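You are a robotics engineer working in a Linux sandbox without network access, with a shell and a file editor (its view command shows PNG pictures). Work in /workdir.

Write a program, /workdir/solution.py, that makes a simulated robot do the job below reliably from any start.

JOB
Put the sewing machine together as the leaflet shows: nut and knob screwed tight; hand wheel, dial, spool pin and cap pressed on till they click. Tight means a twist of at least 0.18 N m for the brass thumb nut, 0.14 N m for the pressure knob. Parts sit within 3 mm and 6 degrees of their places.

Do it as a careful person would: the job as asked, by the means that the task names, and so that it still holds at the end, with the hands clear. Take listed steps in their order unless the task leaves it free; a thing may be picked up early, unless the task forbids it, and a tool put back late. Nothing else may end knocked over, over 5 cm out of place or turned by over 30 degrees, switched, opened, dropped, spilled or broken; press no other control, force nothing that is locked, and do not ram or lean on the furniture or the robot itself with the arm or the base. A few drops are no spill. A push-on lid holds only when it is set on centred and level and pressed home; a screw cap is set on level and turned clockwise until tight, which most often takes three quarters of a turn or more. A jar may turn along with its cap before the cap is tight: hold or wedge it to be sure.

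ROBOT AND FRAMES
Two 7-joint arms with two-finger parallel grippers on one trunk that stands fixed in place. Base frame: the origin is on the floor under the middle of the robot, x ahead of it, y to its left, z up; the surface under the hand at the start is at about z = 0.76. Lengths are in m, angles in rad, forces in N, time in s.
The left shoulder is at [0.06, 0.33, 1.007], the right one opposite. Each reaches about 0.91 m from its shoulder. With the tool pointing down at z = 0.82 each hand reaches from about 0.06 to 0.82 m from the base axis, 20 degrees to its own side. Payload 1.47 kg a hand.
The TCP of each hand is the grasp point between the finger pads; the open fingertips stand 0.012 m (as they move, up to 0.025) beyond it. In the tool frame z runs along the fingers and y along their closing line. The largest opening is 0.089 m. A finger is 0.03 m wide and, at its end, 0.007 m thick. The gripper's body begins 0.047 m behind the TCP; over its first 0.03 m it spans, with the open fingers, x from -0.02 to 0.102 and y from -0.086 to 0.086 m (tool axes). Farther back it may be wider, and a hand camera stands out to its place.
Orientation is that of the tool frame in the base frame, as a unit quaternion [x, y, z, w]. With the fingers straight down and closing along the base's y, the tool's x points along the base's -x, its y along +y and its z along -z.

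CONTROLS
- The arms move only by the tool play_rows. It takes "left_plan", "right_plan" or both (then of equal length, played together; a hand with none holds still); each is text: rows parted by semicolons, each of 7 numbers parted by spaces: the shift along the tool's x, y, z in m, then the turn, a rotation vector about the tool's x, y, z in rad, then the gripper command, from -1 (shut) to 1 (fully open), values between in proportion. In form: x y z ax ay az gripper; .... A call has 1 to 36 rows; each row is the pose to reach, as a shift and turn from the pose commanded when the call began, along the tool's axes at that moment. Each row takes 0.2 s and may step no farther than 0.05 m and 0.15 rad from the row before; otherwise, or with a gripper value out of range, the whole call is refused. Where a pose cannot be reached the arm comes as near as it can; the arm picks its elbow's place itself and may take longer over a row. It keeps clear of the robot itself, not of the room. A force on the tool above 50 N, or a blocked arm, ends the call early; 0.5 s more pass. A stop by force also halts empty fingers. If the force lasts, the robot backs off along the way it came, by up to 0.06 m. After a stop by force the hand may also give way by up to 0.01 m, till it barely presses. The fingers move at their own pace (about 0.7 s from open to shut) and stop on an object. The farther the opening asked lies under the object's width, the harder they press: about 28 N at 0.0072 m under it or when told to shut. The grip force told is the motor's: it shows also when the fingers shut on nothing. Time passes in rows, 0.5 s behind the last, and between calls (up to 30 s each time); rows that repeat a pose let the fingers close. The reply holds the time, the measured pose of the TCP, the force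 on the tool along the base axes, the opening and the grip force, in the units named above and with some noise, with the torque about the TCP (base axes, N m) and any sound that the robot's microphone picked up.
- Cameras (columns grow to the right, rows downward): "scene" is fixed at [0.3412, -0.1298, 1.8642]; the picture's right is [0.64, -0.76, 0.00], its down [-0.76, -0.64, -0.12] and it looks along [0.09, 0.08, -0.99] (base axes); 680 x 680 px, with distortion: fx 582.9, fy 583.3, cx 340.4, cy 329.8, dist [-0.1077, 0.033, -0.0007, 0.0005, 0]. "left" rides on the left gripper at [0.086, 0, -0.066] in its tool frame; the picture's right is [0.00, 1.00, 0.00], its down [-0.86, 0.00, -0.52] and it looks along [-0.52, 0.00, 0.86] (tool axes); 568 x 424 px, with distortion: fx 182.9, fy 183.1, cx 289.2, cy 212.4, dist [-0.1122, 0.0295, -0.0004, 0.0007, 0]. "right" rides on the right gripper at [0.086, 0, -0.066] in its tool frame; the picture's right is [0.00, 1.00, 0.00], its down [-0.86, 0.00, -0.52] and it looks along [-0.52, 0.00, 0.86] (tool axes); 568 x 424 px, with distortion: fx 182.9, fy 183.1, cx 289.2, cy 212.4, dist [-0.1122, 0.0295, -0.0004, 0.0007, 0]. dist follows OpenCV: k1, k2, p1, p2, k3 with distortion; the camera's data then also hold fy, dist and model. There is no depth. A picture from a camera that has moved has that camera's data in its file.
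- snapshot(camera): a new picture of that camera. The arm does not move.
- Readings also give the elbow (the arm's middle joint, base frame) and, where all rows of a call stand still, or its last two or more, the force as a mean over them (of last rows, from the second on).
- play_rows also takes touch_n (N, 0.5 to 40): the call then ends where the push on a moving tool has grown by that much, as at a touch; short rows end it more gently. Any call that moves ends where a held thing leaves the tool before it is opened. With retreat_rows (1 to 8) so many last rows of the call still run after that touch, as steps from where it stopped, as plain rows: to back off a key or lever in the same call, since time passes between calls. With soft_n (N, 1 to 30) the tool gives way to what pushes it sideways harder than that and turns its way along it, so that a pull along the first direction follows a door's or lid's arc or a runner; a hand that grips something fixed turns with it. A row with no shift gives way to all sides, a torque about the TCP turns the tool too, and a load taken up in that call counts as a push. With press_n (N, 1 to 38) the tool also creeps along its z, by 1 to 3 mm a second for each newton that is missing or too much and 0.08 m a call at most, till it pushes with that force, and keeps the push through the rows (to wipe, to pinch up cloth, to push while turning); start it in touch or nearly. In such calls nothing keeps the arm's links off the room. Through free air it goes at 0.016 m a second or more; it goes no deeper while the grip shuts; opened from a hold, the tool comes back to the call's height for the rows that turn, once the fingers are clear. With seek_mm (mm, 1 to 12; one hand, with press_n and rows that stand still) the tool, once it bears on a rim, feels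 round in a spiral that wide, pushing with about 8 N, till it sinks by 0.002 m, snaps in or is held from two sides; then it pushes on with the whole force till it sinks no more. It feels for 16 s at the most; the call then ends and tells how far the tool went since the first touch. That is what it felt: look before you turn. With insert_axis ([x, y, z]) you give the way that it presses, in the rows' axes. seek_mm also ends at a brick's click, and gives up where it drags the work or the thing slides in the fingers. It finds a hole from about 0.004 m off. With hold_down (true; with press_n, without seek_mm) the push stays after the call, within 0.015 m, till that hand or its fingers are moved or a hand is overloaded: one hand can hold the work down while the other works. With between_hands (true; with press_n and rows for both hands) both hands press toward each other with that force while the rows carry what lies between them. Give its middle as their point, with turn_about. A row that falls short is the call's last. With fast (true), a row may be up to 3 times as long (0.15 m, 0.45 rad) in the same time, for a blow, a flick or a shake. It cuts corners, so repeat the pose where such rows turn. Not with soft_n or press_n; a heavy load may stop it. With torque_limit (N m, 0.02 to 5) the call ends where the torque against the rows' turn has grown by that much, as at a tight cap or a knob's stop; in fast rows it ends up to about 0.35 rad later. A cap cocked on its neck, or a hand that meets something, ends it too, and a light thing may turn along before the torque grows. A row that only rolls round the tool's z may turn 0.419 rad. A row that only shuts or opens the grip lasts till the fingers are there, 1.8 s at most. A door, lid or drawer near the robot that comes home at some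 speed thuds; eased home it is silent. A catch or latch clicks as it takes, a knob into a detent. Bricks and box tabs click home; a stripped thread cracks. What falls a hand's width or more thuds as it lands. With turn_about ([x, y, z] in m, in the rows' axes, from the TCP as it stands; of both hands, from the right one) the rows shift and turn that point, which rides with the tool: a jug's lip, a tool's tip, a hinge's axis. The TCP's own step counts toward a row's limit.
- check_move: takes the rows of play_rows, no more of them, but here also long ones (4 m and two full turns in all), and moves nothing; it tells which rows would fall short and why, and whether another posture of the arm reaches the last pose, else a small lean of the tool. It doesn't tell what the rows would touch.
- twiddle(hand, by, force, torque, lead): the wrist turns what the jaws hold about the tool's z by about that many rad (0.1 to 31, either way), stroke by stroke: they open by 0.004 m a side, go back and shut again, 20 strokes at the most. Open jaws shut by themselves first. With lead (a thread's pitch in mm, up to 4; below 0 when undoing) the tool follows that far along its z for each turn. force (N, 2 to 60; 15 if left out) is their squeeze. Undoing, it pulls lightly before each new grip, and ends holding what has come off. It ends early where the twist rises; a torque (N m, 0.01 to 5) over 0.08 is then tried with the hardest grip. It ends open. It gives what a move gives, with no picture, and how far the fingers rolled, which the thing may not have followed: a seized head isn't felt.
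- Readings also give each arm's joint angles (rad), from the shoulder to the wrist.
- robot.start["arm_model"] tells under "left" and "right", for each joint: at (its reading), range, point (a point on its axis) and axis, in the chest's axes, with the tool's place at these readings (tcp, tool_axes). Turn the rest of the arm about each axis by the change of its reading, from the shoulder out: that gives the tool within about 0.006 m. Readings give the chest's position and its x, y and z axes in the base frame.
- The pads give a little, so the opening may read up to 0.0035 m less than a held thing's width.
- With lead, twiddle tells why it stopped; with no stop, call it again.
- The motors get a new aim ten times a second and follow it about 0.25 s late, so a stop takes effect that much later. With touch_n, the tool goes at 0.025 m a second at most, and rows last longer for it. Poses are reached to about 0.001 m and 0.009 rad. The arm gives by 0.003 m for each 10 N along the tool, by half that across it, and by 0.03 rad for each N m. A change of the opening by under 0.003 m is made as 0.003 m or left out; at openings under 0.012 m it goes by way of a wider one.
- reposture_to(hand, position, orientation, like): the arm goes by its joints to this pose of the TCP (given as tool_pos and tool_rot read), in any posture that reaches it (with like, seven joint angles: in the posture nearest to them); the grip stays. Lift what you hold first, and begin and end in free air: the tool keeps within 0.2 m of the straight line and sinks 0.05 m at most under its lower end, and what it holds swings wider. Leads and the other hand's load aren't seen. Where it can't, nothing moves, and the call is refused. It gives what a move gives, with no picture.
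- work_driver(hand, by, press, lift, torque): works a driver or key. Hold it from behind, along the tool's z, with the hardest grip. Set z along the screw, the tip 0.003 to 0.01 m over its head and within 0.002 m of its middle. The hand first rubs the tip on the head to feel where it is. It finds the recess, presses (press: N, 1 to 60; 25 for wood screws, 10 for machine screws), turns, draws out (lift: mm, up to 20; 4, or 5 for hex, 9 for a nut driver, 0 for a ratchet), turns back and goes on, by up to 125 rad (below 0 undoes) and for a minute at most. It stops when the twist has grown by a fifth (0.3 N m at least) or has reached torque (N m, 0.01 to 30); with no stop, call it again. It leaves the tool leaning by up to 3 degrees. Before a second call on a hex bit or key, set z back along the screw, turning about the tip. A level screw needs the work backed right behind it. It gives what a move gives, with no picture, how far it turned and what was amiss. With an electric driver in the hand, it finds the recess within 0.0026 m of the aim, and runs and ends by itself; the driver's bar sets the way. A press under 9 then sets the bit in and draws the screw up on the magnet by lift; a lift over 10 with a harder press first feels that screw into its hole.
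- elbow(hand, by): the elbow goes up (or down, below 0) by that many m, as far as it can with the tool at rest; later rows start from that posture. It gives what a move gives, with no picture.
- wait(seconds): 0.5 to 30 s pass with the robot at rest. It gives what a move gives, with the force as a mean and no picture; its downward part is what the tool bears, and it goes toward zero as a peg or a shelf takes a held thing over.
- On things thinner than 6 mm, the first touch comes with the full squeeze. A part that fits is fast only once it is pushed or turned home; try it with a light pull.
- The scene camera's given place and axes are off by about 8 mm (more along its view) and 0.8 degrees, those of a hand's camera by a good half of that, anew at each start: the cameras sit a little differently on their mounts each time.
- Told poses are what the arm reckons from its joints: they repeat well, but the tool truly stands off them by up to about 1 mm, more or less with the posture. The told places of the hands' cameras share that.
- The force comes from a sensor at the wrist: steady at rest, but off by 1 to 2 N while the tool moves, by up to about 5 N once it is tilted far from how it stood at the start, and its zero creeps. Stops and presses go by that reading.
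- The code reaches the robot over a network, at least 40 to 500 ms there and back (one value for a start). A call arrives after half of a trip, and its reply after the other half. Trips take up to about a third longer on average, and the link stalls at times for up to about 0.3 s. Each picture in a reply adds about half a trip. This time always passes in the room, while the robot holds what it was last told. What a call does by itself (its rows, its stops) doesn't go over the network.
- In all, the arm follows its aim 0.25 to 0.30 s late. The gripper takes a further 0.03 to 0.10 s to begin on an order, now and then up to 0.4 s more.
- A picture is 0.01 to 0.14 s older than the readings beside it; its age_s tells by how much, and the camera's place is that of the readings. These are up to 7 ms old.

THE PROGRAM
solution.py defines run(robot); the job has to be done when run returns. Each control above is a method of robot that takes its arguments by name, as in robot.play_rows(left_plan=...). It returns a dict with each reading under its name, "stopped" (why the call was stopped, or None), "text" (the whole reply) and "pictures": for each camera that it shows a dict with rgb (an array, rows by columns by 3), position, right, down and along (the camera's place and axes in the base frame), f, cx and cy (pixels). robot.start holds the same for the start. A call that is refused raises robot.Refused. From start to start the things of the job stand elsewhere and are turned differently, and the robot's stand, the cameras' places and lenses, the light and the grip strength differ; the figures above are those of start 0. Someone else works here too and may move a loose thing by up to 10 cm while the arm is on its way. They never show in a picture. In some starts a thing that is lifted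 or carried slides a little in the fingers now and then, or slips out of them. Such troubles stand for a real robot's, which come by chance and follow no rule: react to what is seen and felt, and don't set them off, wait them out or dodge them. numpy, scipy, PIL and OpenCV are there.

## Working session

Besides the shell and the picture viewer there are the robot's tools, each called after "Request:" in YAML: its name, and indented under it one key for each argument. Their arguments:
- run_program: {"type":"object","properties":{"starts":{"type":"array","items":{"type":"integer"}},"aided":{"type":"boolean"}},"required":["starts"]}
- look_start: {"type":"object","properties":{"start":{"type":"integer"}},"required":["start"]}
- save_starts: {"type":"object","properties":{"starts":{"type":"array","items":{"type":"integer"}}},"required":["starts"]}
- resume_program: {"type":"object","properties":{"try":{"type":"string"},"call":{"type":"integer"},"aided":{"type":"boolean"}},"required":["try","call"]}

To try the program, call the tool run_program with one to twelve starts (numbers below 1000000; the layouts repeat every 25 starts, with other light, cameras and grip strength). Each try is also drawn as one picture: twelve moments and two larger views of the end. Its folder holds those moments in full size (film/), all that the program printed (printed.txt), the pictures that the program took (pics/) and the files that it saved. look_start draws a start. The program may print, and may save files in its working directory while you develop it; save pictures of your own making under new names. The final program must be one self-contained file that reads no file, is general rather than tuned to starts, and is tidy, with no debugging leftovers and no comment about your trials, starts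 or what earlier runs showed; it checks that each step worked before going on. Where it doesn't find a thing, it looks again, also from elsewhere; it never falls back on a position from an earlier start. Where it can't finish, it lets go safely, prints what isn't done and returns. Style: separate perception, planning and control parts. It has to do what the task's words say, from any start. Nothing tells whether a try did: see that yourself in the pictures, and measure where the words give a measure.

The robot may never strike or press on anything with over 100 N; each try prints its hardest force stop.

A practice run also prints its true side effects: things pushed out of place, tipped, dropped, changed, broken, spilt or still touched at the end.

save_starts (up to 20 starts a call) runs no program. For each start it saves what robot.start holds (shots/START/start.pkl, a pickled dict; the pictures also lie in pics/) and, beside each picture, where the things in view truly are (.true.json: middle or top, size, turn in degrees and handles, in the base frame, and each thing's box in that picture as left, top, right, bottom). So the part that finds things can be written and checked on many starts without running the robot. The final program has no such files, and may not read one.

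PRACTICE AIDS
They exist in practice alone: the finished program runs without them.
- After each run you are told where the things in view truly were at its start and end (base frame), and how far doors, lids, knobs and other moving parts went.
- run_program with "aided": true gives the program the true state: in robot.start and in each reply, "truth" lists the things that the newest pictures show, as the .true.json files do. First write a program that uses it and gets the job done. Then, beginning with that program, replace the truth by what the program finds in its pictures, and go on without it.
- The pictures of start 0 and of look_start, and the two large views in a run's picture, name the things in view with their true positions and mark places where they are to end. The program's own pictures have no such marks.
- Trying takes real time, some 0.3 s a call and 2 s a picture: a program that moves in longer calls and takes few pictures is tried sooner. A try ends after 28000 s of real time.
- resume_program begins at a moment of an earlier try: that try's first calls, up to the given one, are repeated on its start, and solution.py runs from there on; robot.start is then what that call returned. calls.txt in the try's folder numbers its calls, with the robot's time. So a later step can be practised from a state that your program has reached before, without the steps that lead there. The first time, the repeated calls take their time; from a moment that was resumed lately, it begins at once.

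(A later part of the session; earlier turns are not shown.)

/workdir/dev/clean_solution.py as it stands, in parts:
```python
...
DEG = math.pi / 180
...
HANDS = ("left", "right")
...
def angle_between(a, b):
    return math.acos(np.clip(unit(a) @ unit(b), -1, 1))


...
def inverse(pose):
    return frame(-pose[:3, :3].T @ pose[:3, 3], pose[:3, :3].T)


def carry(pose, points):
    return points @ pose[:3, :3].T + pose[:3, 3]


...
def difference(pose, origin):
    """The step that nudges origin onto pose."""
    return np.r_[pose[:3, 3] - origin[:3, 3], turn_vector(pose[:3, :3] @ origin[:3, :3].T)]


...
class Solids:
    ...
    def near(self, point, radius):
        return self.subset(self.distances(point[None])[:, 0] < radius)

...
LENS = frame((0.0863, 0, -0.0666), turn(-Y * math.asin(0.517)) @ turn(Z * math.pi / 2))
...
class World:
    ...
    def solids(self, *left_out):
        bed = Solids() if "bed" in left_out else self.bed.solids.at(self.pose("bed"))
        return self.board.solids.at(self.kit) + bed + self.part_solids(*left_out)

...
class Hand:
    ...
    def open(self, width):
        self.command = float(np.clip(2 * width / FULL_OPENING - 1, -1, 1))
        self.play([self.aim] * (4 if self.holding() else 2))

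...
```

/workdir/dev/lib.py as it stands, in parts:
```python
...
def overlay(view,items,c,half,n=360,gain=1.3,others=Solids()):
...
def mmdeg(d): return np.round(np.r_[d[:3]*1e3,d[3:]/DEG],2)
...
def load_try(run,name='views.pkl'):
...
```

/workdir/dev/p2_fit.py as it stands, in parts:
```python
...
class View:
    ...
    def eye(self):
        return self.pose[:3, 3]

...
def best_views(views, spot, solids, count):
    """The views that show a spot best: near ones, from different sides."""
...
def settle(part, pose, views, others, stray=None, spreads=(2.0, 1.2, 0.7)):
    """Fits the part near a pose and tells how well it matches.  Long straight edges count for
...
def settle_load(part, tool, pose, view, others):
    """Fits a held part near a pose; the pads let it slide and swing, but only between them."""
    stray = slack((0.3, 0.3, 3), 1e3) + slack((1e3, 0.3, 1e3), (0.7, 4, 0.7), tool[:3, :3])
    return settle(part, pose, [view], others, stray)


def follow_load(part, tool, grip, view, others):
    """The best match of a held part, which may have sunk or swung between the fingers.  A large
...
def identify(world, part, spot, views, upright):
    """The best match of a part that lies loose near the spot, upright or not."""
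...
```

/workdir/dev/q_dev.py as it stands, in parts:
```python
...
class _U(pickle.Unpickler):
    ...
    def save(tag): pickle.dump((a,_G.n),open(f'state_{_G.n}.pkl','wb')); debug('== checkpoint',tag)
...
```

```bash
cd /workdir/runs/034_start1010/pics; python - <<'EOF'
from PIL import Image, ImageDraw
import glob
fs=[f for f in sorted(glob.glob('*.png'),key=lambda f:int(f.split('_')[0])) if not f.startswith('000')]
snaps=[int(l.split()[0]) for l in open('../calls.txt') if 'snapshot' in l]
print(len(fs),len(snaps))
m=dict(zip(snaps,fs))
def sheet(sel,name,cols=3,w=568):
    h=w*424//568
    im=Image.new('RGB',(cols*w,((len(sel)+cols-1)//cols)*h))
    for i,(c,f) in enumerate(sel):
        t=Image.open(f).convert('RGB').resize((w,h)); ImageDraw.Draw(t).text((3,3),f"call {c} {f}",fill=(255,255,0)); im.paste(t,((i%cols)*w,(i//cols)*h))
    im.save(name)
sheet([(c,m[c]) for c in snaps if 231<=c<=246][:6],'/tmp/s1.png')
EOF
cd /workdir/dev; sed -n 215,426p p1_kit.py
```

```text
120 120
        self.pivots = self.radius > 0.055
        self.sideways = seat[2, 2] < 0.5
        self.slender = girth.max() < 0.3 * self.radius
        self.lying = max(np.arange(80, 101) * DEG, key=lambda lean: ((self.hull - self.middle) @ turn(Y * lean)[2]).min())
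        self.pose = None
        self.fast = not (clicks or twist)
        self.handled = self.offered = self.fitted = False

    def offset(self, pose, home):
        """How far the part's middle lies from its place at home, along the axes there."""
        return carry(inverse(home) @ pose, self.middle) - self.middle


def kit_parts():
    """The parts in the order of the leaflet."""
    by_x = math.pi / 2
    bobbin, bobbin_grips = bobbin_shape(), [Grip(20.2, (0, 12)), EndGrip((0, 12), (-8, 8), 6)]
    return [
        Part("bobbin case", case_shape(), [Grip(31.8, (1.5, 9))], "bed", frame_mm((-26, 85, 18.4)), 5,
             blends=True),
        Part("feed dog", dog_shape(), [Grip(27.8, (1, 12.5), (-8, 8)), Grip(20, (1, 12.5), (-12, 12), 0, by_x)],
             "bed", frame_mm((14, 85, 18.4)), 8, spins=2),
        Part("lower bobbin", bobbin, bobbin_grips, "bobbin case", frame_mm((0, 0, 2.4)), 7, flips=True),
        Part("needle plate", plate_shape(), [Grip(10, (5, 15.5), (-34, 2), -17), Grip(58.2, (0, 4.2), (-45, 45), cost=2)],
             "bed", frame_mm((-8, 85, 36)), 4, frame_mm((100, 195, 8)), spins=1),
        Part("machine arm", arm_shape(), [Grip(44.4, (82, 111), (30, 140), 0, by_x), Grip(48, (8, 72), (-18, 18), cost=2)],
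             "bed", frame_mm((12, -85, 40)), 139.5, frame_mm((133, -85, 0)), spins=1, balance=(0, 79, 80)),
        Part("top cover", cover_shape(), [Grip(38.2, (0, 10), (-10, 130), 0, by_x)], "machine arm",
             frame_mm((0, 0, 115.5)), 24, frame_mm((-125, -58, 8)), spins=1),
        Part("brass thumb nut", nut_shape(), [Grip(27, (4.6, 13.3)), EndGrip((0, 14), (-7, 7), 6)], "top cover",
             frame_mm((0, 0, 10.3)), 14, twist=0.18, thread=(1.25, 8)),
        Part("pressure knob", knob_shape(), [Grip(25, (1, 12.5)), EndGrip((0, 16.3), (-8, 8), 7)], "machine arm",
             frame_mm((15.6, 170.2, 120.6)), 11, twist=0.14, thread=(1.0, 6)),
        Part("needle bar", bar_shape(), [Grip(14, (0, 15)), Grip(6, (-80, -4), cost=2)], "machine arm",
             frame_mm((-14.3, 170.3, 120.6)), 108, frame_mm((110, 280, 112.3)), balance=(0, 0, 0)),
        Part("spool pin", pin_shape(), [Grip(6.1, (5, 16)), Grip(6.1, (14, 45), cost=2), EndGrip((0, 3.5), (3.5, 7), 4)],
             "top cover", frame_mm((0, 52, 10)), 9, frame_mm((110, -285, 13)), clicks=True),
        Part("tension dial", dial_shape(), [Grip(27.8, (0, 17)), EndGrip((0, 19.3), (4, 11), 6)], "machine arm",
             frame_mm((-22.2, 104.8, 94.5), -X), 10.5, frame_mm((-125.3, 200, 14), -X), clicks=True),
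        Part("hand wheel", wheel_shape(), [Grip(72, (3, 15))], "machine arm",
             frame_mm((0, -24, 90), -Y), 13, frame_mm((111, -215.4, 36.3), -Y), clicks=True),
        Part("winder bobbin", bobbin, bobbin_grips, "top cover", frame_mm((0, 98, 12.9)), 14.3, flips=True),
        Part("felt pad", felt_shape(), [Grip(27.8, (0, 4))], "spool pin", frame_mm((0, 0, 3.5)), 53,
             frame_mm((-125, -200, 8)), flips=True),
        Part("cotton reel", reel_shape(), [Grip(24.8, (2, 38)), EndGrip((0, 40), (-9, 9), 7)], "spool pin",
             frame_mm((0, 0, 7.5)), 49, flips=True),
        Part("spool cap", cap_shape(), [Grip(24.1, (0, 8.6)), EndGrip((0, 12), (-8, 8), 6)], "spool pin",
             frame_mm((0, 0, 47.5)), 9, clicks=True),
    ]


LENS = frame((0.0863, 0, -0.0666), turn(-Y * math.asin(0.517)) @ turn(Z * math.pi / 2))
FULL_OPENING = 0.089


def finger_reach(width):
    """How far the fingertips stand beyond the TCP; they swing forward as they shut."""
    return math.sqrt(0.055 ** 2 - (width / 2 - 0.0089) ** 2) - 0.0299


@functools.lru_cache(maxsize=None)
def gripper_boxes(width):
    """The hand at an opening in whole millimetres: boxes in the tool frame, each with the
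    margin that is to be kept round it."""
    tip, inner = finger_reach(width * MM) / MM, width / 2
    boxes = []
    for side in (-1, 1):
        for x, y, z, margin in ((15, (0, 7), (-13, 0), 0), (15, (0, 12), (-42, -13), 0),
                                (14, (0, 20), (-58, -42), 1.5), (8, (10, 34), (-70, -50), 3),
                                (8, (25, 50 - 0.2 * inner), (-88, -60), 3)):
            boxes.append(((-x, x), sorted((side * (inner + y[0]), side * (inner + y[1]))),
                          (tip + z[0], tip + z[1]), margin))
    return boxes + [((-22, 37), (-52, 52), (-80, -47), 4), ((-35, 38), (-50, 50), (-200, -80), 5),
                    ((-57, -30), (-18, 18), (-122, -80), 5), ((38, 80), (-8, 8), (-128, -88), 5),
                    ((74, 116), (-16, 16), (-100, -65), 5)]


@functools.lru_cache(maxsize=None)
def gripper_points(width):
    """Points over the hand's surface, with their margins."""
    points, margins = [], []
    for *spans, margin in gripper_boxes(width):
        ranges = [np.linspace(a, b, math.ceil((b - a) / (5 + 1.5 * margin)) + 1) for a, b in spans]
        block = grid(*ranges)
        points.append(block[((block == block.min(0)) | (block == block.max(0))).any(1)])
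        margins.append(np.full(len(points[-1]), margin))
    return np.concatenate(points) * MM, np.concatenate(margins) * MM


@functools.lru_cache(maxsize=None)
def gripper_solids(width):
    """What of a hand stands in its own camera's way."""
    shape = Shape()
    for x, y, z, _ in gripper_boxes(width)[:-2]:
        shape.box(x, y, z, -0.9)
    return shape.solids


class World:
    """What is known of the kit and its parts."""

    def __init__(self):
        self.board, self.bed = board_shape(), bed_shape()
        self.parts = {part.name: part for part in kit_parts()}
        self.kit = None
        self.bed_shift = np.eye(4)

    def pose(self, name):
        return self.kit @ self.bed_shift if name == "bed" else self.parts[name].pose

    def rack_up(self, kit):
        """Notes where the kit lies, and takes it that what is packed on racks is still there."""
        self.kit = kit
        for part in self.parts.values():
            part.pose = None if part.rack is None else kit @ part.rack

    def goal(self, part):
        carrier = self.pose(part.carrier)
        return None if carrier is None else carrier @ part.seat

    def part_solids(self, *left_out):
        return sum((part.shape.solids.at(part.pose) for part in self.parts.values()
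                    if part.pose is not None and part.name not in left_out), Solids())

    def solids(self, *left_out):
        bed = Solids() if "bed" in left_out else self.bed.solids.at(self.pose("bed"))
        return self.board.solids.at(self.kit) + bed + self.part_solids(*left_out)

    def floor(self, points):
        """The height of what a loose part would lie on under these points."""
        solids = self.solids(*[part.name for part in self.parts.values() if part.round or not part.fitted])
        return np.maximum(solids.heights(points), self.kit[2, 3] - BOARD_THICKNESS)

    def over_bed(self, points):
        return (np.abs(carry(inverse(self.pose("bed")), points)[..., :2]) < np.abs(self.bed.skin[:, :2]).max(0)).all(-1)

    def holder(self, part, pose):
        """The pose of the seat or upright rack that the part is in, wholly or partly, if there is one."""
        rack = None if part.rack is None or part.rack[2, 2] < 0.9 else self.kit @ part.rack
        for home in (self.goal(part), rack):
            if home is not None and max(home[:3, 2] @ pose[:3, 2], -part.flips * home[:3, 2] @ pose[:3, 2]) > 0.95:
                offset = part.offset(pose, home)
                if np.linalg.norm(offset[:2]) < 6 * MM and -0.01 < offset[2] < part.depth:
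                    return home
        return None

    def allows(self, part, pose):
        """Whether a part could be there: over the table, on the bed only if the robot has had
        it, and not sunk into anything but its seat or rack."""
        middle = carry(pose, part.middle)
        if carry(inverse(self.kit), middle)[0] < TABLE_EDGE or self.over_bed(middle) and not part.handled:
            return False
        fixed = self.solids(part.name, *[other.name for other in self.parts.values() if not other.fitted])
        return (self.at_rack(part, pose) or self.at_seat(part, pose) or self.holder(part, pose) is not None
                or fixed.clearance(carry(pose, part.hull)).min() > -5.5 * MM)

    def carriers(self, part):
        """The names of all that the part is built on, down to the bed."""
        return ["bed"] if part.carrier == "bed" else [part.carrier] + self.carriers(self.parts[part.carrier])

    def riders(self, name):
        return [part for part in self.parts.values() if part.fitted and name in self.carriers(part)]

    def assembly(self, name):
        """The bed or a part with all that has been fitted to it, as one shape."""
        shape = self.bed if name == "bed" else self.parts[name].shape
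        for part in self.riders(name):
            shape = shape.joined(part.shape, inverse(self.pose(name)) @ part.pose)
        return shape

    def move(self, name, pose):
        """Notes a new pose of the bed or a part; what is fitted to it goes along."""
        change = pose @ inverse(self.pose(name))
        for part in self.riders(name):
            part.pose = change @ part.pose
        if name == "bed":
            self.bed_shift = inverse(self.kit) @ pose
        else:
            self.parts[name].pose = pose

    def clamped(self):
        """Whether the nut holds the arm down on the bed."""
        return self.parts["brass thumb nut"].fitted

    def note_fitted(self, part):
        """What is fitted lies squarely on its seat, whatever tilt the pictures suggest; only the
        arm droops till it is clamped."""
        part.fitted = True
        if part.clicks or part.twist:
            part.pose = self.goal(part)
        for name in ["machine arm"] * self.clamped() + ["top cover"] * self.parts["top cover"].fitted:
            other, goal = self.parts[name], self.goal(self.parts[name])
            axes = turn_between(other.pose[:3, 2], goal[:3, 2]) @ other.pose[:3, :3]
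            pose = frame(carry(other.pose, other.middle) - axes @ other.middle, axes)
            self.move(name, shifted(pose, -goal[:3, 2] * carry(inverse(goal), pose[:3, 3])[2]))

    def swing(self):
        """How far the arm's head stands beside its place over the bed."""
        arm = self.parts["machine arm"]
        return carry(inverse(self.goal(arm)) @ arm.pose, HEAD)[0]

    def at_seat(self, part, pose):
        goal = self.goal(part)
        return goal is not None and np.linalg.norm(carry(pose, part.middle) - carry(goal, part.middle)) < 5 * MM

    def at_rack(self, part, pose):
        return part.rack is not None and np.linalg.norm((pose - self.kit @ part.rack)[:3, 3]) < 5 * MM

    def seat_offset(self, part):
        """How far the part lies beside the axis of its seat, and how far before the seat."""
        offset = carry(inverse(self.goal(part)), part.pose[:3, 3])
        return np.linalg.norm(offset[:2]), offset[2]
```

View /tmp/s1.png

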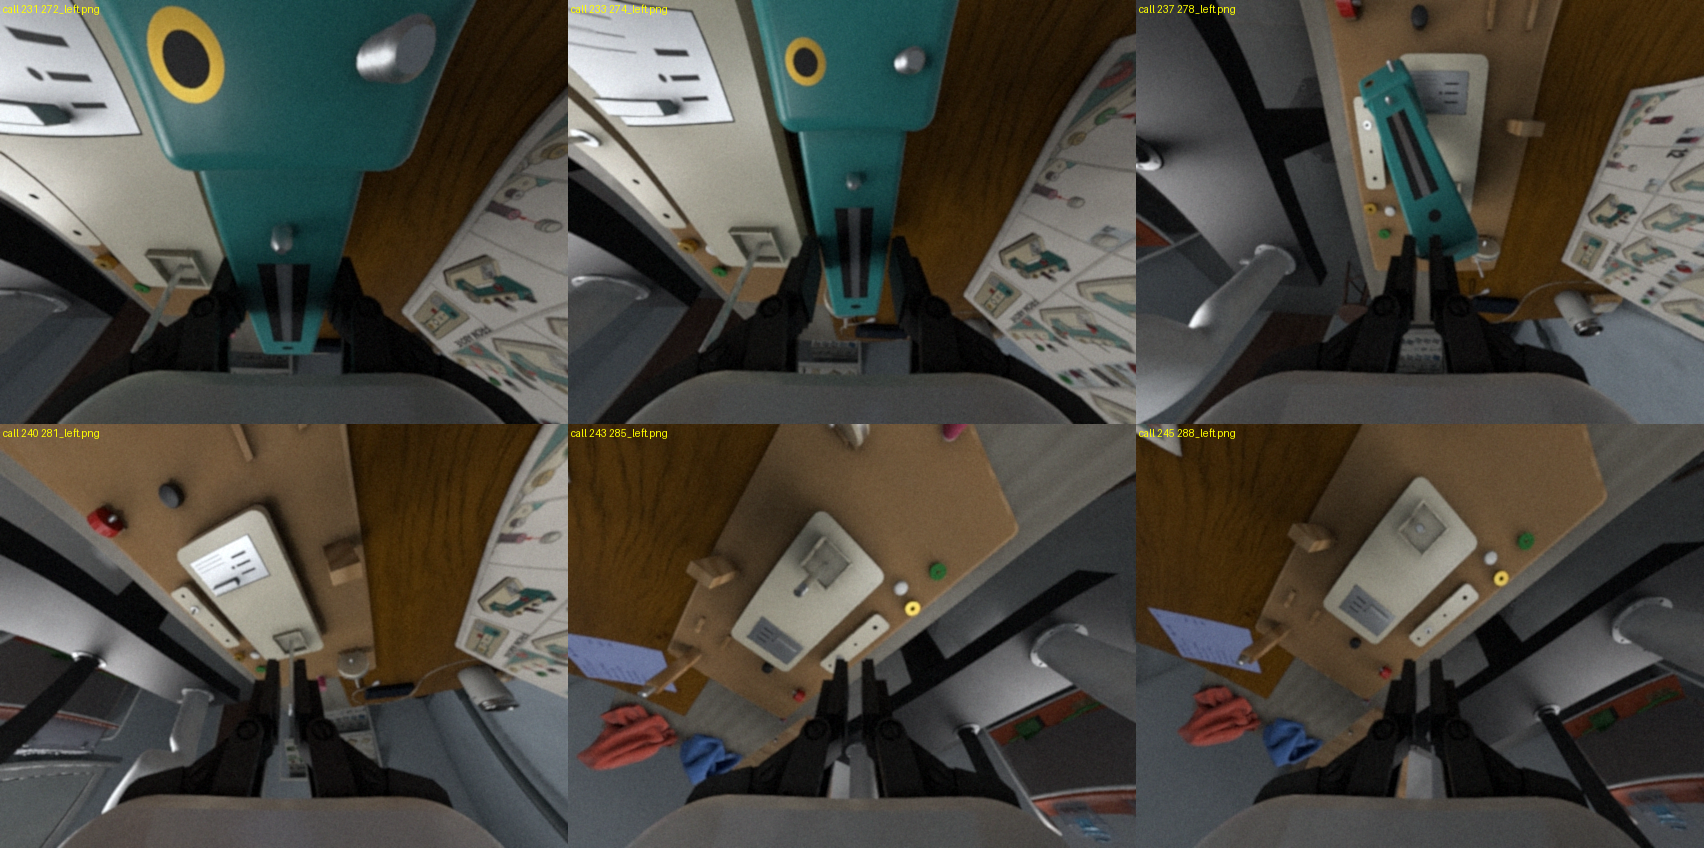

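```bash
cd /workdir/runs; python - <<'EOF'
import glob,re
rows=[]
for d in sorted(glob.glob('029_*')+glob.glob('034_*')+glob.glob('02[0-2]_*')+glob.glob('02[4-7]_*')):
    part=None; last=None
    try: L=open(d+'/printed.txt',errors='ignore').read().split('\n')
    except: continue
    for i,l in enumerate(L):
        m=re.search(r'===== (.*)',l)
        if m: part=m.group(1)
        m=re.search(r'\] gripped ([\d.]+)',l)
        if m: last=float(m.group(1))
        m=re.search(r'^\[(\d+).*\] load ([\d.]+) ([\d.]+) ([\d.]+) \[([^\]]*)\]',l)
        if m:
            v=[float(x) for x in m.group(5).split()]
            sh=sum(x*x for x in v[:3])**.5; an=sum(x*x for x in v[3:])**.5
            rows.append((d,int(m.group(1)),part,last,float(m.group(3)),float(m.group(4)),round(sh,1),round(an,1),v))
print(len(rows))
for r in rows:
    if r[4]<0.45 and r[0][:3] in('029','034') or r[6]>4 or r[7]>7: print(r[:8], r[8] if r[6]>4 else '')
EOF
cat /workdir/dev/lib.py; sed -n 280,288p /workdir/dev/p5_job.py; grep -n "^FAINT\|^PLAUS\|^LIKELY\|^SURE" /workdir/dev/p*.py
```

```text
1312
('020_start80', 591, 'spool pin', 0.23, 0.35, 27.01, 4.6, 16.1) [4.0, -0.0, -2.3, -0.0, 16.1, 0.0]
('020_start91', 417, 'spool pin', 0.34, 0.36, 41.03, 5.5, 19.3) [4.9, 0.0, -2.6, -0.0, 19.3, 0.0]
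('020_start91', 450, 'spool pin', 0.34, 0.37, 46.08, 9.9, 21.0) [-3.7, -0.0, 9.2, -0.1, -21.0, -0.0]
('020_start93', 326, 'pressure knob', 0.52, 0.63, 152.16, 4.9, 1.1) [-0.8, -0.2, -4.8, -0.6, -0.9, 0.0]
('020_start95', 485, 'needle bar', 0.35, 0.61, 212.91, 5.0, 2.1) [-1.1, -0.0, -4.9, 0.8, -1.9, 0.0]
('020_start95', 496, 'needle bar', 0.35, 0.46, 289.38, 6.3, 18.2) [3.2, 0.5, -5.4, 0.6, 18.2, -0.1]
('020_start95', 508, 'needle bar', 0.35, 0.31, 294.22, 1.2, 8.1) 
('020_start95', 537, 'needle bar', 0.52, 0.54, 269.09, 5.0, 3.7) [-4.3, 0.2, 2.6, -0.0, -3.7, 0.0]
('021_start108', 359, 'top cover', 0.75, 0.7, 430.57, 4.2, 4.6) [0.9, 0.1, 4.1, 0.1, -4.6, 0.0]
('021_start108', 424, 'top cover', 0.75, 0.73, 449.85, 5.8, 6.4) [0.7, 0.0, 5.8, -0.3, -6.4, 0.1]
('021_start108', 500, 'top cover', 0.72, 0.65, 380.32, 4.8, 5.6) [-1.1, -0.1, 4.7, -0.5, 5.6, 0.1]
('021_start108', 654, 'top cover', 0.74, 0.65, 406.25, 5.3, 8.8) [-3.0, 0.1, 4.4, 0.0, 8.8, -0.1]
('021_start108', 662, 'top cover', 0.74, 0.64, 420.16, 5.7, 8.5) [-1.7, 0.0, 5.4, -0.2, 8.5, -0.1]
('021_start108', 695, 'top cover', 0.74, 0.75, 422.23, 5.4, 8.2) [-1.1, 0.1, 5.3, -0.1, 8.2, -0.0]
('024_start167', 382, 'needle bar', 0.47, 0.68, 204.29, 8.9, 1.2) [-0.6, -0.1, 8.9, 0.5, 1.1, -0.0]
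('024_start173', 170, 'needle plate', 0.75, 0.72, 349.11, 6.9, 2.7) [-2.8, -0.5, 6.3, 2.3, -1.4, 0.5]
('029_start201', 393, 'spool pin', 0.27, 0.3, 56.05, 0.5, 2.4) 
('029_start201', 395, 'spool pin', 0.27, 0.4, 56.34, 0.5, 4.2) 
('029_start201', 634, 'felt pad', 0.71, 0.43, 161.51, 0.2, 1.3) 
('029_start204', 432, 'spool pin', 0.3, 0.31, 55.38, 0.2, 0.2) 
('029_start204', 434, 'spool pin', 0.3, 0.43, 55.4, 0.1, 0.4) 
('029_start204', 777, 'spool cap', 0.35, 0.43, 164.45, 0.4, 0.4) 
('029_start204', 779, 'spool cap', 0.35, 0.43, 164.47, 0.2, 0.5) 
('029_start208', 419, 'spool pin', 0.27, 0.22, 30.73, 0.5, 0.4) 
('029_start208', 421, 'spool pin', 0.27, 0.38, 30.75, 0.6, 0.3) 
('029_start208', 638, 'felt pad', 0.49, 0.39, 156.38, 0.2, 0.6) 
('029_start208', 784, 'spool cap', 0.44, 0.44, 163.09, 0.4, 0.3) 
('029_start216', 131, 'lower bobbin', 0.73, 0.76, 138.18, 9.1, 4.8) [-7.0, -0.1, 5.8, -0.0, -4.8, -0.0]
('029_start216', 429, 'spool pin', 0.32, 0.31, 36.64, 0.1, 0.4) 
('029_start219', 478, 'spool pin', 0.26, 0.34, 56.12, 0.1, 1.9) 
('029_start219', 480, 'spool pin', 0.26, 0.41, 56.12, 0.4, 1.0) 
('029_start219', 702, 'felt pad', 0.56, 0.37, 159.96, 0.2, 0.4) 
('029_start220', 368, 'spool pin', 0.32, 0.35, 54.96, 0.3, 0.5) 
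('029_start220', 370, 'spool pin', 0.32, 0.39, 55.06, 0.1, 0.5) 
('029_start220', 582, 'felt pad', 0.67, 0.4, 163.64, 0.1, 1.8) 
('034_start1010', 233, 'machine arm', 0.67, 0.22, 838.56, 0.9, 0.9) 
('034_start1013', 372, 'spool pin', 0.35, 0.37, 53.74, 0.5, 0.8) 
('034_start1013', 374, 'spool pin', 0.35, 0.31, 53.85, 0.6, 0.8) 
('034_start1014', 531, 'spool pin', 0.36, 0.36, 41.35, 0.3, 0.5) 
('034_start1014', 533, 'spool pin', 0.36, 0.37, 41.58, 0.2, 0.6) 
('034_start1015', 355, 'spool pin', 0.24, 0.28, 42.81, 0.5, 0.9) 
('034_start1015', 357, 'spool pin', 0.24, 0.36, 43.07, 0.7, 1.3) 
('034_start1015', 570, 'felt pad', 0.42, 0.43, 163.85, 0.4, 0.6) 
('034_start1015', 706, 'spool cap', 0.65, 0.39, 159.7, 0.2, 0.1) 
('034_start1017', 408, 'spool pin', 0.27, 0.34, 61.3, 1.0, 4.4) 
('034_start1017', 410, 'spool pin', 0.27, 0.39, 53.76, 0.3, 1.0) 
('034_start1018', 358, 'spool pin', 0.21, 0.3, 25.07, 1.7, 0.4) 
('034_start1018', 360, 'spool pin', 0.21, 0.35, 25.18, 1.9, 0.6) 
('034_start1018', 585, 'felt pad', 0.67, 0.39, 150.73, 0.2, 1.7) 
('034_start1018', 725, 'spool cap', 0.38, 0.35, 159.83, 0.5, 0.5) 
('034_start1018', 728, 'spool cap', 0.38, 0.37, 158.27, 0.5, 0.5) 
('034_start1021', 446, 'spool pin', 0.32, 0.37, 56.03, 0.2, 0.8) 
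('034_start1021', 448, 'spool pin', 0.32, 0.43, 56.2, 0.1, 0.3) 
('034_start1021', 662, 'felt pad', 0.6, 0.4, 165.93, 0.3, 0.9) 
('034_start1022', 243, 'top cover', 0.81, 0.77, 452.89, 2.0, 7.1) 
('034_start1022', 402, 'spool pin', 0.26, 0.34, 43.14, 6.1, 15.3) [3.7, -0.0, 4.8, -0.2, 15.3, 0.0]
('034_start1022', 404, 'spool pin', 0.26, 0.39, 39.53, 1.8, 1.0) 
('034_start1023', 400, 'spool pin', 0.32, 0.36, 58.9, 0.1, 1.4) 
('034_start1023', 402, 'spool pin', 0.32, 0.42, 44.01, 0.1, 1.6) 
('034_start1023', 842, 'spool cap', 0.28, 0.42, 175.58, 0.3, 0.2) 
('034_start1024', 397, 'spool pin', 0.32, 0.34, 59.61, 0.1, 2.4) 
('034_start1024', 400, 'spool pin', 0.32, 0.43, 60.21, 0.4, 0.3) 
('034_start1024', 616, 'felt pad', 0.49, 0.4, 183.15, 0.1, 0.7) 
import sys,pickle,glob,json,time; sys.path.insert(0,'/workdir/dev')
for _f in sorted(glob.glob('/workdir/dev/p[0-9]*.py')): exec(compile(open(_f).read(),_f,'exec'))
from vw import sheet
np.set_printoptions(precision=2,suppress=True,linewidth=170)
def overlay(view,items,c,half,n=360,gain=1.3,others=Solids()):
    c=np.array(c); u=view.project(np.array([c]))[0]; r=half/np.linalg.norm(c-view.eye)*view.focal[0]/max(.6,unit(c-view.eye)@view.pose[:3,2]); s=n/(2*r)
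    M=np.array([[s,0,n/2-s*u[0]],[0,s,n/2-s*u[1]]]); im=np.clip(cv2.warpAffine(view.rgb,M,(n,n),flags=cv2.INTER_CUBIC)*gain,0,255).astype(np.uint8)
    for shape,pose in items:
        t=Trace(shape,pose,view,others,2)
        if len(t.index)<1: continue
        g,sup=t.misses(t.pixels,.7)
        for p,q in zip(t.pixels,sup):
            cv2.circle(im,tuple(np.round((M@np.r_[p,1])*8).astype(int)),7,(0,255,0) if q>.4 else (255,0,0),-1,cv2.LINE_AA,3)
    return im
def mmdeg(d): return np.round(np.r_[d[:3]*1e3,d[3:]/DEG],2)
RUNS=['008_start14','009_start26','009_start27','010_start43','010_start44','010_start45','010_start47']
def load_run(run):
    d=pickle.load(open(f'/workdir/runs/{run}/log.pkl','rb')); w=World(); w.kit=d['kit']; cams={}
    for s in HANDS: cams[s]=Camera(); vars(cams[s]).update(d['cams'][s])
    for p in w.parts.values():
        if p.rack is not None: p.pose=w.kit@p.rack
    vs=[]
    for e in d['log']:
        v=View(e['picture'],cams[e['side']],gripper_solids(round(e['width']/MM))); v.tag=e['tag']; v.truth=e['truth']; v.side=e['side']; vs.append(v)
    return w,vs,d
for _n in ('_G','Proxy'): globals()[_n]=type(_n,(),{})
class _U(pickle.Unpickler):
    def find_class(s,m,n): return globals()[n] if m in('<run_path>',) else super().find_class(m,n)
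def load_try(run,name='views.pkl'):
    a,V=_U(open(glob.glob(f'/workdir/runs/{run}*/{name}')[0],'rb')).load()
    if name=='views.pkl' and not V:
        f=open(glob.glob(f'/workdir/runs/{run}*/views.bin')[0],'rb')
        try:
            while True:
                v=View.__new__(View); vars(v).update(pickle.load(f)); b=Solids(); vars(b).update(v.blockers); v.blockers=b; v.camera=a.hands[HANDS.index(v.side)].camera; V.append(v)
        except EOFError: pass
    for new in kit_parts():
        old=a.world.parts[new.name]; new.handled=getattr(old,'handled',False); new.offered=getattr(old,'offered',False); new.pose,new.fitted,new.fast=old.pose,old.fitted,getattr(old,"fast",True); a.world.parts[new.name]=new
    a.world.board,a.world.bed=board_shape(),bed_shape()
    for h,o in zip(a.hands,a.hands[::-1]): h.neighbour=Shape().box((-90, 140), (-115, 115), (-350, 60)).solids.at(o.rest)+Shape().cylinder((*o.kinematics.shoulder[:2] / MM, 0), 130, (600, 1300)).solids
    return a,({v.n:v for v in V} if name=='views.pkl' else V)
def measure(build,params,items,others=Solids(),fitpose=True,rounds=(2.0,1.2,.7,.6)):
    """Gauss-Newton on shape parameters (mm). items: list of [pose, views]."""
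    names=list(params); x=np.array([params[k] for k in names],float); x0=x.copy()
    for spread in rounds:
        for it in range(2):
            s=build(**dict(zip(names,x))); H=np.eye(len(x))/9; g=(x0-x)/9
            ds=[build(**dict(zip(names,x+1e-3*e))) for e in np.eye(len(x))]
            for item in items:
                if fitpose: item[0]=fit_pose(s,item[0],item[1],slack(1,1),others,(spread,))
                for t in traces_of(s,item[0],item[1],others,math.ceil(2.2*spread+.5)):
                    eye=carry(inverse(item[0]),t.view.eye)
                    J=np.array([dot(t.view.project(carry(item[0],d.outline(eye)[0][t.index]))-t.pixels,t.normal)/1e-3 if len(d.edges)==len(s.edges) else 0*t.weight for d in ds]).T
                    gap,sup=t.misses(t.pixels,spread); wt=t.weight*sup/.8
                    H+=J.T@(J*wt[:,None]); g+=J.T@(wt*gap)
            x+=np.linalg.solve(H,g)
    sd=np.sqrt(np.diag(np.linalg.inv(H)))
    print(', '.join(f'{k}={v:.2f}±{e:.2f}' for k,v,e in zip(names,x,sd))); return build(**dict(zip(names,x)))
        square = np.allclose(squared(part, pose), pose, atol=0.003) and not well_seen(part)
        match = settle(part, pose, [view], others, slack((0.7, 0.7, 0.1), 0.02 if square else 1.0))
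        debug("gripped", match.grade, match.length, mmdeg(difference(match.pose, pose)), truth(part, match.pose))
        pose = revised(part, pose, match, [view], others)
        pictured = pose if well_seen(part) else settle_load(part, hand.pose, pose, view, others).pose
        hand.grip, hand.pictured_grip = inverse(hand.pose) @ pose, inverse(hand.pose) @ pictured
        hand.load, hand.held_width, part.pose = part, hand.width, None

    def lift(self, hand, stroke):
/workdir/dev/p2_fit.py:22:SURE, LIKELY, PLAUSIBLE, FAINT = 0.68, 0.62, 0.56, 0.46
```

```bash
cd /workdir/dev; cat q_dev.py; sed -n 300,400p p2_fit.py; grep -n "def plan_setting_aside" -A28 p3_plan.py
```

```text
# ---- dev harness ----
import pickle, time, sys, types, os, json, traceback
class _G: robot=None; n=0; truth=[]; t=0; views=[]; tag=''; drop=None; drops={}
def debug(*a):
    print(f'[{_G.n} t{_G.t:.0f} c{time.process_time():.0f}]',*[np.round(x, 2) if isinstance(x, (float, np.ndarray)) else x for x in a], flush=True)
def mmdeg(d): return np.round(np.r_[d[:3]*1e3,d[3:]/DEG],1)
_NAME={'cotton reel':'pink cotton reel','lower bobbin':'pink bobbin','winder bobbin':'pink bobbin'}
def truth(part,pose):
    c=carry(pose,part.middle); T=[t for t in _G.truth or [] if t['name']==_NAME.get(part.name,part.name)]
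    mine=f'at {np.round(c*1e3,1)} tilt {angle_between(pose[:3,2],Z)/DEG:.1f}'
    if not T: return mine
    t=min(T,key=lambda t:np.linalg.norm(t['centre']-c)); return mine+f' ERR {np.round((c-t["centre"])*1e3,1)} true tilt {t["tilt"]}'
class Proxy:
    def __getattr__(s,name):
        if name.startswith('__'): raise AttributeError(name)
        f=getattr(_G.robot,name)
        if name in('start','Refused'): return f
        def call(**k):
            if (time.process_time()>1800 or _G.n>2400) and not getattr(_G,'capped',0): _G.capped=1; raise RuntimeError('CAP')
            key=name=='play_rows' and _G.drop and _G.drop[0].side+'_plan'
            if key and key in k and _G.drop[0].load:
                rows=k[key].split(';'); i=max(int((_G.drop[1]-_G.t)/.2),0)
                if i<len(rows) and 'press_n' not in k:
                    h=_G.drop[0]; _G.drop=None; op=min(2*(h.width+.008)/FULL_OPENING-1,1); pose=' '.join(rows[i].split()[:6])
                    k={key:';'.join(rows[:min(i,35)]+[f'{pose} {op:.4f}'])}; r=f(**k); _G.n+=1
                    debug('FORCED DROP',h.load.name,np.array(r[h.side+'_tool_pos']))
                    k={key:';'.join(['0 0 0 0 0 0 -1']*4)}
            r=f(**k); _G.n+=1; _G.t=r.get('t',_G.t)
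            if name=='snapshot':
                tr=r.get('truth'); _G.truth=tr if isinstance(tr,list) else []
            with open('trace.txt','a') as o:
                o.write(f'#{_G.n} {name} '+str({a:(b if not a.endswith('plan') else f"{b.count(';')+1} rows .. "+b.split(';')[-1]) for a,b in k.items()})+'\n'+('' if name=='snapshot' else r['text'])+'\n')
            return r
        return call
_view=Hand._view
def _v(self,reply,trust):
    v=_view(self,reply,trust); v.n=_G.n; v.truth=_G.truth; v.side=self.side; v.load=self.load and self.load.name; v.grip=self.grip; f=open('views.bin','ab'); pickle.dump({k:(vars(x) if k=='blockers' else x) for k,x in vars(v).items() if k!='camera'},f); f.close(); return v
Hand._view=_v
_lift=Assembler.lift
def _l(self,hand,stroke):
    _G.drop=None; name=hand.load.name
    if _G.drops.get(name,0)>0 and _G.final: _G.drops[name]-=1; _G.drop=(hand,_G.t+_G.rng.uniform(2,8.5))
    _lift(self,hand,stroke)
Assembler.lift=_l
_plan=Assembler.plan
def _p(self,*a):
    r=_plan(self,*a); _G.final=r[1]; _G.drop=None; return r
Assembler.plan=_p
_recover=Assembler.recover
def _r(self):
    _recover(self); _G.save('recovered')
Assembler.recover=_r
class _U(pickle.Unpickler):
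    def find_class(s,m,n): return globals()[n] if n in globals() and m in(__name__,'solution','__main__','builtins') and n not in('object','list','dict','set') else super().find_class(m,n)
def run(robot):
    np.set_printoptions(precision=2,suppress=True,linewidth=200)
    if __name__ not in sys.modules or not hasattr(sys.modules[__name__],'Assembler'): sys.modules[__name__]=types.SimpleNamespace(**globals())
    _G.robot=robot; cfg=json.loads(CFG)
    def save(tag): pickle.dump((a,_G.n),open(f'state_{_G.n}.pkl','wb')); debug('== checkpoint',tag)
    _G.save=save; start=int(os.getcwd().split('start')[-1]); _G.rng=np.random.default_rng(start)
    _G.drops={k:int(v)+(_G.rng.random()<v%1) for k,v in cfg.get('drops',{}).items()}
    try:
        if 'arm_model' not in robot.start or robot.start.get('t',0)>1:
            a,_G.n=_U(open('/workdir/runs/'+cfg['state'],'rb')).load()
            for new in kit_parts():
                old=a.world.parts.pop(new.name); new.pose,new.fitted,new.fast,new.handled,new.offered=old.pose,old.fitted,old.fast,old.handled,old.offered; a.world.parts[new.name]=new
            a.world.board,a.world.bed=board_shape(),bed_shape()
            for h,o in zip(a.hands,a.hands[::-1]): h.neighbour=Shape().box((-90, 140), (-115, 115), (-350, 60)).solids.at(o.rest)+Shape().cylinder((*o.kinematics.shoulder[:2] / MM, 0), 130, (600, 1300)).solids
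        else:
            a=Assembler(Proxy()); a.prepare(); save('prepared')
        for part in a.world.parts.values():
            if not part.fitted and part.name not in cfg.get('skip',[]) and all(n=='bed' or a.world.parts[n].fitted for n in a.world.carriers(part)):
                debug('=====',part.name)
                try: a.work_on(part); save(part.name)
                except Trouble:
                    if not cfg.get('drops'): raise
                    debug('GAVE UP',part.name,sys.exc_info()[1]); a.withdraw(); save('gave up'); cfg['until']=cfg.get('until') or 'spool cap'
            if part.name==cfg.get('until'): break
        else: a.inspect(); debug('ALL DONE')
    except Exception: traceback.print_exc(file=sys.stdout,limit=-3)
    try: a.withdraw()
    finally:
        pickle.dump((a,_G.views),open('views.pkl','wb')); print(' '*2500)
    """Where the kit roughly lies, by the colours of the board, the bed and the racked arm."""
    arm = world.parts["machine arm"]
    shape = Shape(10).joined(world.board, np.eye(4)).joined(world.bed, np.eye(4)).joined(arm.shape, arm.rack)
    up = np.flatnonzero(shape.skin[:, 5] > 0.9)
    chosen = np.concatenate([np.random.default_rng(0).choice(up[shape.paints[up] == paint], count)
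                             for paint, count in (("cream", 50), ("hole", 15), ("teal", 35), ("wood", 40))])
    points = shape.skin[chosen, :3]
    layers = np.array([DIRECTIONS + list(PAINTS).index(paint) for paint in shape.paints[chosen]])
    centre, yaw = np.array([0.52, 0, TABLE_HEIGHT + BOARD_THICKNESS]), 0.0
    for reach, step, swing, pace in ((0.3, 0.02, 180, 10), (0.03, 0.005, 8, 2)):
        places = centre + grid(np.arange(-reach, reach + MM, step), np.arange(-reach, reach + MM, step), [0])
        yaws = yaw + np.arange(-swing, swing + 1, pace) * DEG
        scores = np.array([sum(look_up(view, places[:, None] + points @ turn(Z * angle).T, layers).mean(1)
                               for view in views) / len(views) for angle in yaws])
        best = np.unravel_index(scores.argmax(), scores.shape)
        yaw, centre = yaws[best[0]], places[best[1]]
    return frame(centre, turn(Z * yaw))


def align_bed(world, views):
    """The bed's pose, sought round the kit's rough place."""
    shifts = grid(*[np.arange(-36, 37, 3) * MM] * 2, [0])
    turned = [world.kit @ frame(axes=turn(Z * angle * DEG)) for angle in np.arange(-7.5, 8, 1.5)]
    start = best_guess(world.bed, turned, shifts, views)
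    return fit_pose(world.bed, start, views, slack((3, 3, 0.1), (0.02, 0.02, 2)))


def measure_white(world, views):
    """The colour that a camera gives the bed's top."""
    top = world.bed.skin[(world.bed.paints == "cream") & (world.bed.skin[:, 5] > 0.9), :3]
    points = carry(world.kit, top)
    colours = [sample(view.maps()[0], view.project(points))[view.sees(points, world.solids())] for view in views]
    return np.percentile(np.concatenate(colours), 70, axis=0)


def fit_mount(shape, pose, views, spot, others):
    """Finds a shape in each of a hand's pictures by itself, then the camera's mount and the
    shape's pose on which they all agree at the spot."""
    camera = views[0].camera
    shifts = grid(*[np.arange(-26, 27, 2) * MM] * 2, np.arange(-20, 21, 4) * MM)
    effects, misses = [], []
    for view in views:
        start = best_guess(shape, [pose], shifts, [view], others)
        seen = carry(fit_pose(shape, start, [view], slack(3, 1), others), spot)
        axes = view.pose[:3, :3]
        effects.append(np.c_[np.eye(3), -axes, -np.cross(axes.T, seen - view.eye).T])
        misses.append(seen - carry(pose, spot))
    effects, misses, trust = np.array(effects), np.array(misses), np.full(len(views), MM ** -2)
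    for _ in range(8):
        matrix = linalg.block_diag(np.eye(3) / 0.01 ** 2, MOUNT_SLACK) + np.einsum("n,nki,nkj->ij", trust, effects, effects)
        step = np.linalg.solve(matrix, np.einsum("n,nki,nk->i", trust, effects, misses))
        trust = 1 / (MM ** 2 + np.sum(np.square(effects @ step - misses), 1) / 2)
    camera.mount = camera.mount @ nudged(np.eye(4), step[3:])
    return fit_pose(shape, shifted(pose, step[:3]), views, slack(5, (0.1, 0.1, 2)), others,
                    (3, 2, 1.2, 0.8), camera=camera)


def attitudes(part, upright):
    """The ways in which a part may lie: on its seat, or else leaning or fallen over."""
    pace = np.clip(2.5 * MM / part.radius, 5 * DEG, 15 * DEG)
    sweep_ = 2 * math.pi / len(part.spins)
    yaws = [0.0] if part.round else np.arange(0, sweep_ - 0.01, pace if upright else 1.5 * pace)
    if upright:
        return [turn(Z * yaw) for yaw in yaws]
    if part.round:
        leans = [(16, 6), (32, 10), (50, 14), (70, 16), (90, 20)] if part.small else [(20, 8), (65, 24), (92, 48), (115, 24)]
        leans += [(125, 12), (155, 6), (180, 1)] * (not part.flips)
        if part.slender:
            leans = [(20, 8), (65, 24), (part.lying / DEG, 48 if part.small else 72), (120, 24)]
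        return [turn(heading(2 * math.pi * i / count) * lean * DEG) for lean, count in leans for i in range(count)]
    leans = [(22, 6), (45, 8)] if part.small else [(16, 4), (38, 4)][:1 + part.stands]
    tilts = [turn(heading(2 * math.pi * i / count) * lean * DEG) for lean, count in leans for i in range(count)]
    overturned = [turn(Y * math.pi), turn(Y * math.pi / 2), turn(-Y * math.pi / 2)]
    if part.small:
        overturned += [turn(X * math.pi / 2), turn(-X * math.pi / 2)]
    else:
        overturned += [tilt @ over for tilt in tilts for over in overturned[:1 if part.stands else 3]]
    return [turn(Z * yaw) @ axes for yaw in yaws for axes in tilts + overturned] + [
        turn(Z * (yaw + math.pi)) @ axes for yaw in yaws for axes in overturned if len(part.spins) == 2]


def best_views(views, spot, solids, count):
    """The views that show a spot best: near ones, from different sides."""
    around = spot + 0.012 * np.array([X, Y, Z, -X, -Y])
    costs = np.array([math.log(np.linalg.norm(view.eye - spot)) + 3 * (1 - view.sees(around, solids).mean())
                      for view in views])
    sides, chosen = unit([view.eye - spot for view in views]), []
    while len(chosen) < count and costs.min(initial=1) < 0.6:
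        chosen.append(views[costs.argmin()])
        costs += 0.6 * np.exp(-np.sum(np.square(sides - sides[costs.argmin()]), 1) / 0.15)
        costs[views.index(chosen[-1])] = np.inf
    return chosen


def settle(part, pose, views, others, stray=None, spreads=(2.0, 1.2, 0.7)):
    """Fits the part near a pose and tells how well it matches.  Long straight edges count for
    less, since other things have them too."""
    stray = slack(4, 8) if stray is None else stray
    match = Match(part.shape, fit_pose(part.shape, pose, views, stray, others, spreads), views, others)
    match.grade -= 0.0 if part.small or part.round else 0.08
    return match
472:def plan_setting_aside(world, hand):
473-    """A pose on its rack or on a free spot in which the hand can leave what it holds."""
474-    part, solids = hand.load, world.solids()
475-    tilts = (upright_tilts(part) if part.stands else []) + sideways_tilts(part)
476-    station = rest_station(world, part, free_spot(world, part, [hand]), tilts)
477-    racked = np.zeros((0, 4, 4)) if part.rack is None else same_poses(part, world.kit @ part.rack)
478-    poses = np.r_[racked, station.poses]
479-    tools = poses @ inverse(hand.grip)
480-    cost = hand.kinematics.solve(tools)[1] + 5 * (tools[:, 2, 2] + 1)
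481-    cost[len(racked):] += 4 + 10 * (1 - np.abs(station.poses[:, 2, 2]))
482-    cost += [5 * np.clip(1 - room(solids, tool, hand.width + 0.006) / (2 * MM), 0, 10) for tool in tools]
483-    return poses[cost.argmin()]
484-
485-
486-def plan_touches(hand, spots, solids, leans=(0,)):
487-    """Tool poses in which the shut fingertips just rest on one of the spots, best first."""
488-    turns = [turn(heading(angle) * lean) @ pointing_down(yaw) for lean in leans
489-             for angle in np.arange(8 if lean else 1) * 45 * DEG for yaw in np.arange(16) * 22.5 * DEG]
490-    tools = np.array([frame(spot - axes[:, 2] * finger_reach(0) + Z * (np.abs(axes[2, :2]) @ [15 * MM, 7 * MM]), axes)
491-                      for spot in spots for axes in turns])
492-    joints, strain = hand.kinematics.solve(tools)
493-    cost = strain + 0.4 * np.abs(joints - hand.joints).max(1) + 8 * (tools[:, 2, 2] + 1)
494-    for i in np.flatnonzero(np.isfinite(cost)):
495-        cost[i] += (excess(-room(solids, shifted(tools[i], Z * 0.012), 0), -0.009, 0.001)
496-                    + excess(-room(hand.neighbour, tools[i], 0), -0.07, 0.015)
497-                    + excess(-hand.kinematics.forearm_room(joints[i:i + 1], hand.neighbour), -0.04, 0.015))
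498-    return tools[np.argsort(cost)]
499-
500-
```

```bash
cd /workdir/dev; export OMP_NUM_THREADS=1; cat > /tmp/a1.py <<'EOF'
exec(open('/workdir/dev/lib.py').read())
def debug(*a): pass
def truth(*a): return ''
a,_=load_try('034_start1010','state_218.pkl'); _,V=load_try('034_start1010')
w=a.world; part=w.parts['machine arm']; v=V[233]; v0=V[231]; h=a.hands[0]
for x in (v,v0): x.camera=h.camera
tool=v.pose@inverse(LENS)@np.eye(4); tool=h.camera.base@v.told@inverse(LENS)
tool0=h.camera.base@v0.told@inverse(LENS)
pose=tool@v.grip; start=tool0@v.grip; part.pose=None
others=w.solids().near(tool[:3,3],0.3)
t=time.time(); m=follow_load(part,tool,v.grip,v,others); print(m.grade,time.time()-t)
print('held',settle_load(part,tool,pose,v,others).grade)
m=settle(part,start,[v],others); print('at start',m.grade,m.edges,m.paint,m.length,mmdeg(difference(m.pose,start)), mmdeg(difference(inverse(tool)@m.pose,v.grip)))
m2=settle_load(part,tool,start,v,others); print(m2.grade,mmdeg(difference(m2.pose,start)))
c=carry(start,np.array([0,.12,.11]))
sheet([overlay(v,[(part.shape,p)],c,.1,480) for p in (pose,start,m.pose)],'/tmp/s1.png',3) if False else cv2.imwrite('/tmp/s1.png',np.hstack([overlay(v,[(part.shape,p)],c,.12,480) for p in (pose,start,m.pose)])[...,::-1])
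EOF
cat > /tmp/a2.py <<'EOF'
exec(open('/workdir/dev/lib.py').read())
def debug(*a): pass
def truth(*a): return ''
a,_=load_try('034_start1014','state_697.pkl'); _,V=load_try('034_start1014')
w=a.world
for v in V.values(): v.camera=a.hands[HANDS.index(v.side)].camera
cap,bob=w.parts['spool cap'],w.parts['winder bobbin']; cap.pose=None
ims=[]
for label,spot,vs in (('cap near',[.3752,-.0966,.770],[v for n,v in V.items() if 706<=n<=712]),('cap near2',[.3752,-.0966,.770],[v for n,v in V.items() if 722<=n<=728]),('cap stock',[.3752,-.0966,.770],[v for n,v in V.items() if n<=55]),('bob stock',[.374,.414,.766],[v for n,v in V.items() if n<=55])):
    spot=np.array(spot)
    for p in (cap,bob):
        for up in (True,False):
            t=time.time(); m=identify(w,p,spot,vs,up); print(label,len(vs),p.name,up,round(m.grade,2),round(m.edges,2),round(m.paint,2),round(m.length),round(m.evidence),carry(m.pose,p.middle)*1e3,round(angle_between(m.pose[:3,2],Z)/DEG),round(time.time()-t,1))
    ims+=[overlay(v,[],spot,.03,240) for v in (best_views(vs,spot,w.solids(),3)*3)[:3]]
cv2.imwrite('/tmp/s2.png',np.vstack([np.hstack(ims[:6]),np.hstack(ims[6:])])[...,::-1])
EOF
python /tmp/a1.py & python /tmp/a2.py; wait; grep -n "class Match" -A32 p2_fit.py
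```

```text
0.21621914181422003 2.0307564735412598
held 0.21621914181422003
at start 0.7189535316592724 0.7158573667887682 0.9864378395692387 963.4447870559895 [-2.87 -0.16  0.72 -0.14  1.34 -0.41] [ 5.88 -3.65 32.53  1.74  0.1  -0.05]
0.7106015513251861 [-0.16 -0.15  0.54 -0.13 -0.01 -0.41]
cap near 3 spool cap True 0.57 0.47 0.97 565 258 [375.93 -97.16 770.09] 15 0.5
cap near 3 spool cap False 0.83 0.79 0.98 542 431 [375.38 -96.7  770.5 ] 27 4.8
cap near 3 winder bobbin True 0.48 0.38 0.67 425 71 [374.51 -97.3  767.3 ] 12 0.1
cap near 3 winder bobbin False 0.56 0.57 0.59 429 129 [375.35 -96.6  770.41] 27 1.4
cap near2 3 spool cap True 0.6 0.5 0.98 645 267 [375.05 -98.23 768.91] 10 0.4
cap near2 3 spool cap False 0.82 0.77 0.98 579 422 [374.84 -98.18 769.83] 26 4.0
cap near2 3 winder bobbin True 0.52 0.42 0.8 428 115 [374.27 -97.32 766.93] 9 0.1
cap near2 3 winder bobbin False 0.55 0.49 0.71 415 121 [374.97 -98.15 769.79] 26 1.0
cap stock 21 spool cap True 0.62 0.53 0.99 432 109 [375.86 -97.82 768.99] 23 0.4
cap stock 21 spool cap False 0.78 0.72 0.97 425 192 [376.59 -97.19 771.3 ] 29 4.6
cap stock 21 winder bobbin True 0.52 0.42 0.76 301 33 [373.81 -97.65 765.61] 0 0.1
cap stock 21 winder bobbin False 0.51 0.48 0.61 339 44 [374.71 -97.33 768.07] 22 1.3
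bob stock 21 spool cap True 0.58 0.54 0.74 269 60 [374.87 413.79 766.14] 0 0.5
bob stock 21 spool cap False 0.59 0.56 0.73 296 70 [376.16 413.66 768.67] 14 2.1
bob stock 21 winder bobbin True 0.76 0.75 0.91 229 106 [374.49 413.81 765.98] 0 0.2
bob stock 21 winder bobbin False 0.76 0.75 0.91 229 107 [374.49 413.81 765.98] 0 2.0
281:class Match:
282-    """How well the pictures bear out a shape at a pose."""
283-
284-    def __init__(self, shape, pose, views, others=Solids()):
285-        self.pose = pose
286-        found = length = painted = area = 1e-9
287-        for trace in traces_of(shape, pose, views, others, 2):
288-            found += trace.weight @ trace.misses(trace.pixels, 0.7)[1]
289-            length += trace.weight.sum()
290-            points, layers, areas = visible_skin(shape, pose, trace.view, others)
291-            painted += look_up(trace.view, carry(pose, points), layers) @ areas
292-            area += areas.sum()
293-        self.length = length
294-        self.edges, self.paint = found / (length + 1), painted / (area + 1)
295-        self.evidence = found - 0.4 * length + SKIN_WEIGHT * (painted - 0.4 * area)
296-        self.grade = 0.65 * (found + 10) / (length + 40) + 0.35 * min(self.paint, self.edges + 0.32)
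297-
298-
299-def find_kit(world, views):
300-    """Where the kit roughly lies, by the colours of the board, the bed and the racked arm."""
301-    arm = world.parts["machine arm"]
302-    shape = Shape(10).joined(world.board, np.eye(4)).joined(world.bed, np.eye(4)).joined(arm.shape, arm.rack)
303-    up = np.flatnonzero(shape.skin[:, 5] > 0.9)
304-    chosen = np.concatenate([np.random.default_rng(0).choice(up[shape.paints[up] == paint], count)
305-                             for paint, count in (("cream", 50), ("hole", 15), ("teal", 35), ("wood", 40))])
306-    points = shape.skin[chosen, :3]
307-    layers = np.array([DIRECTIONS + list(PAINTS).index(paint) for paint in shape.paints[chosen]])
308-    centre, yaw = np.array([0.52, 0, TABLE_HEIGHT + BOARD_THICKNESS]), 0.0
309-    for reach, step, swing, pace in ((0.3, 0.02, 180, 10), (0.03, 0.005, 8, 2)):
310-        places = centre + grid(np.arange(-reach, reach + MM, step), np.arange(-reach, reach + MM, step), [0])
311-        yaws = yaw + np.arange(-swing, swing + 1, pace) * DEG
312-        scores = np.array([sum(look_up(view, places[:, None] + points @ turn(Z * angle).T, layers).mean(1)
313-                               for view in views) / len(views) for angle in yaws])
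```

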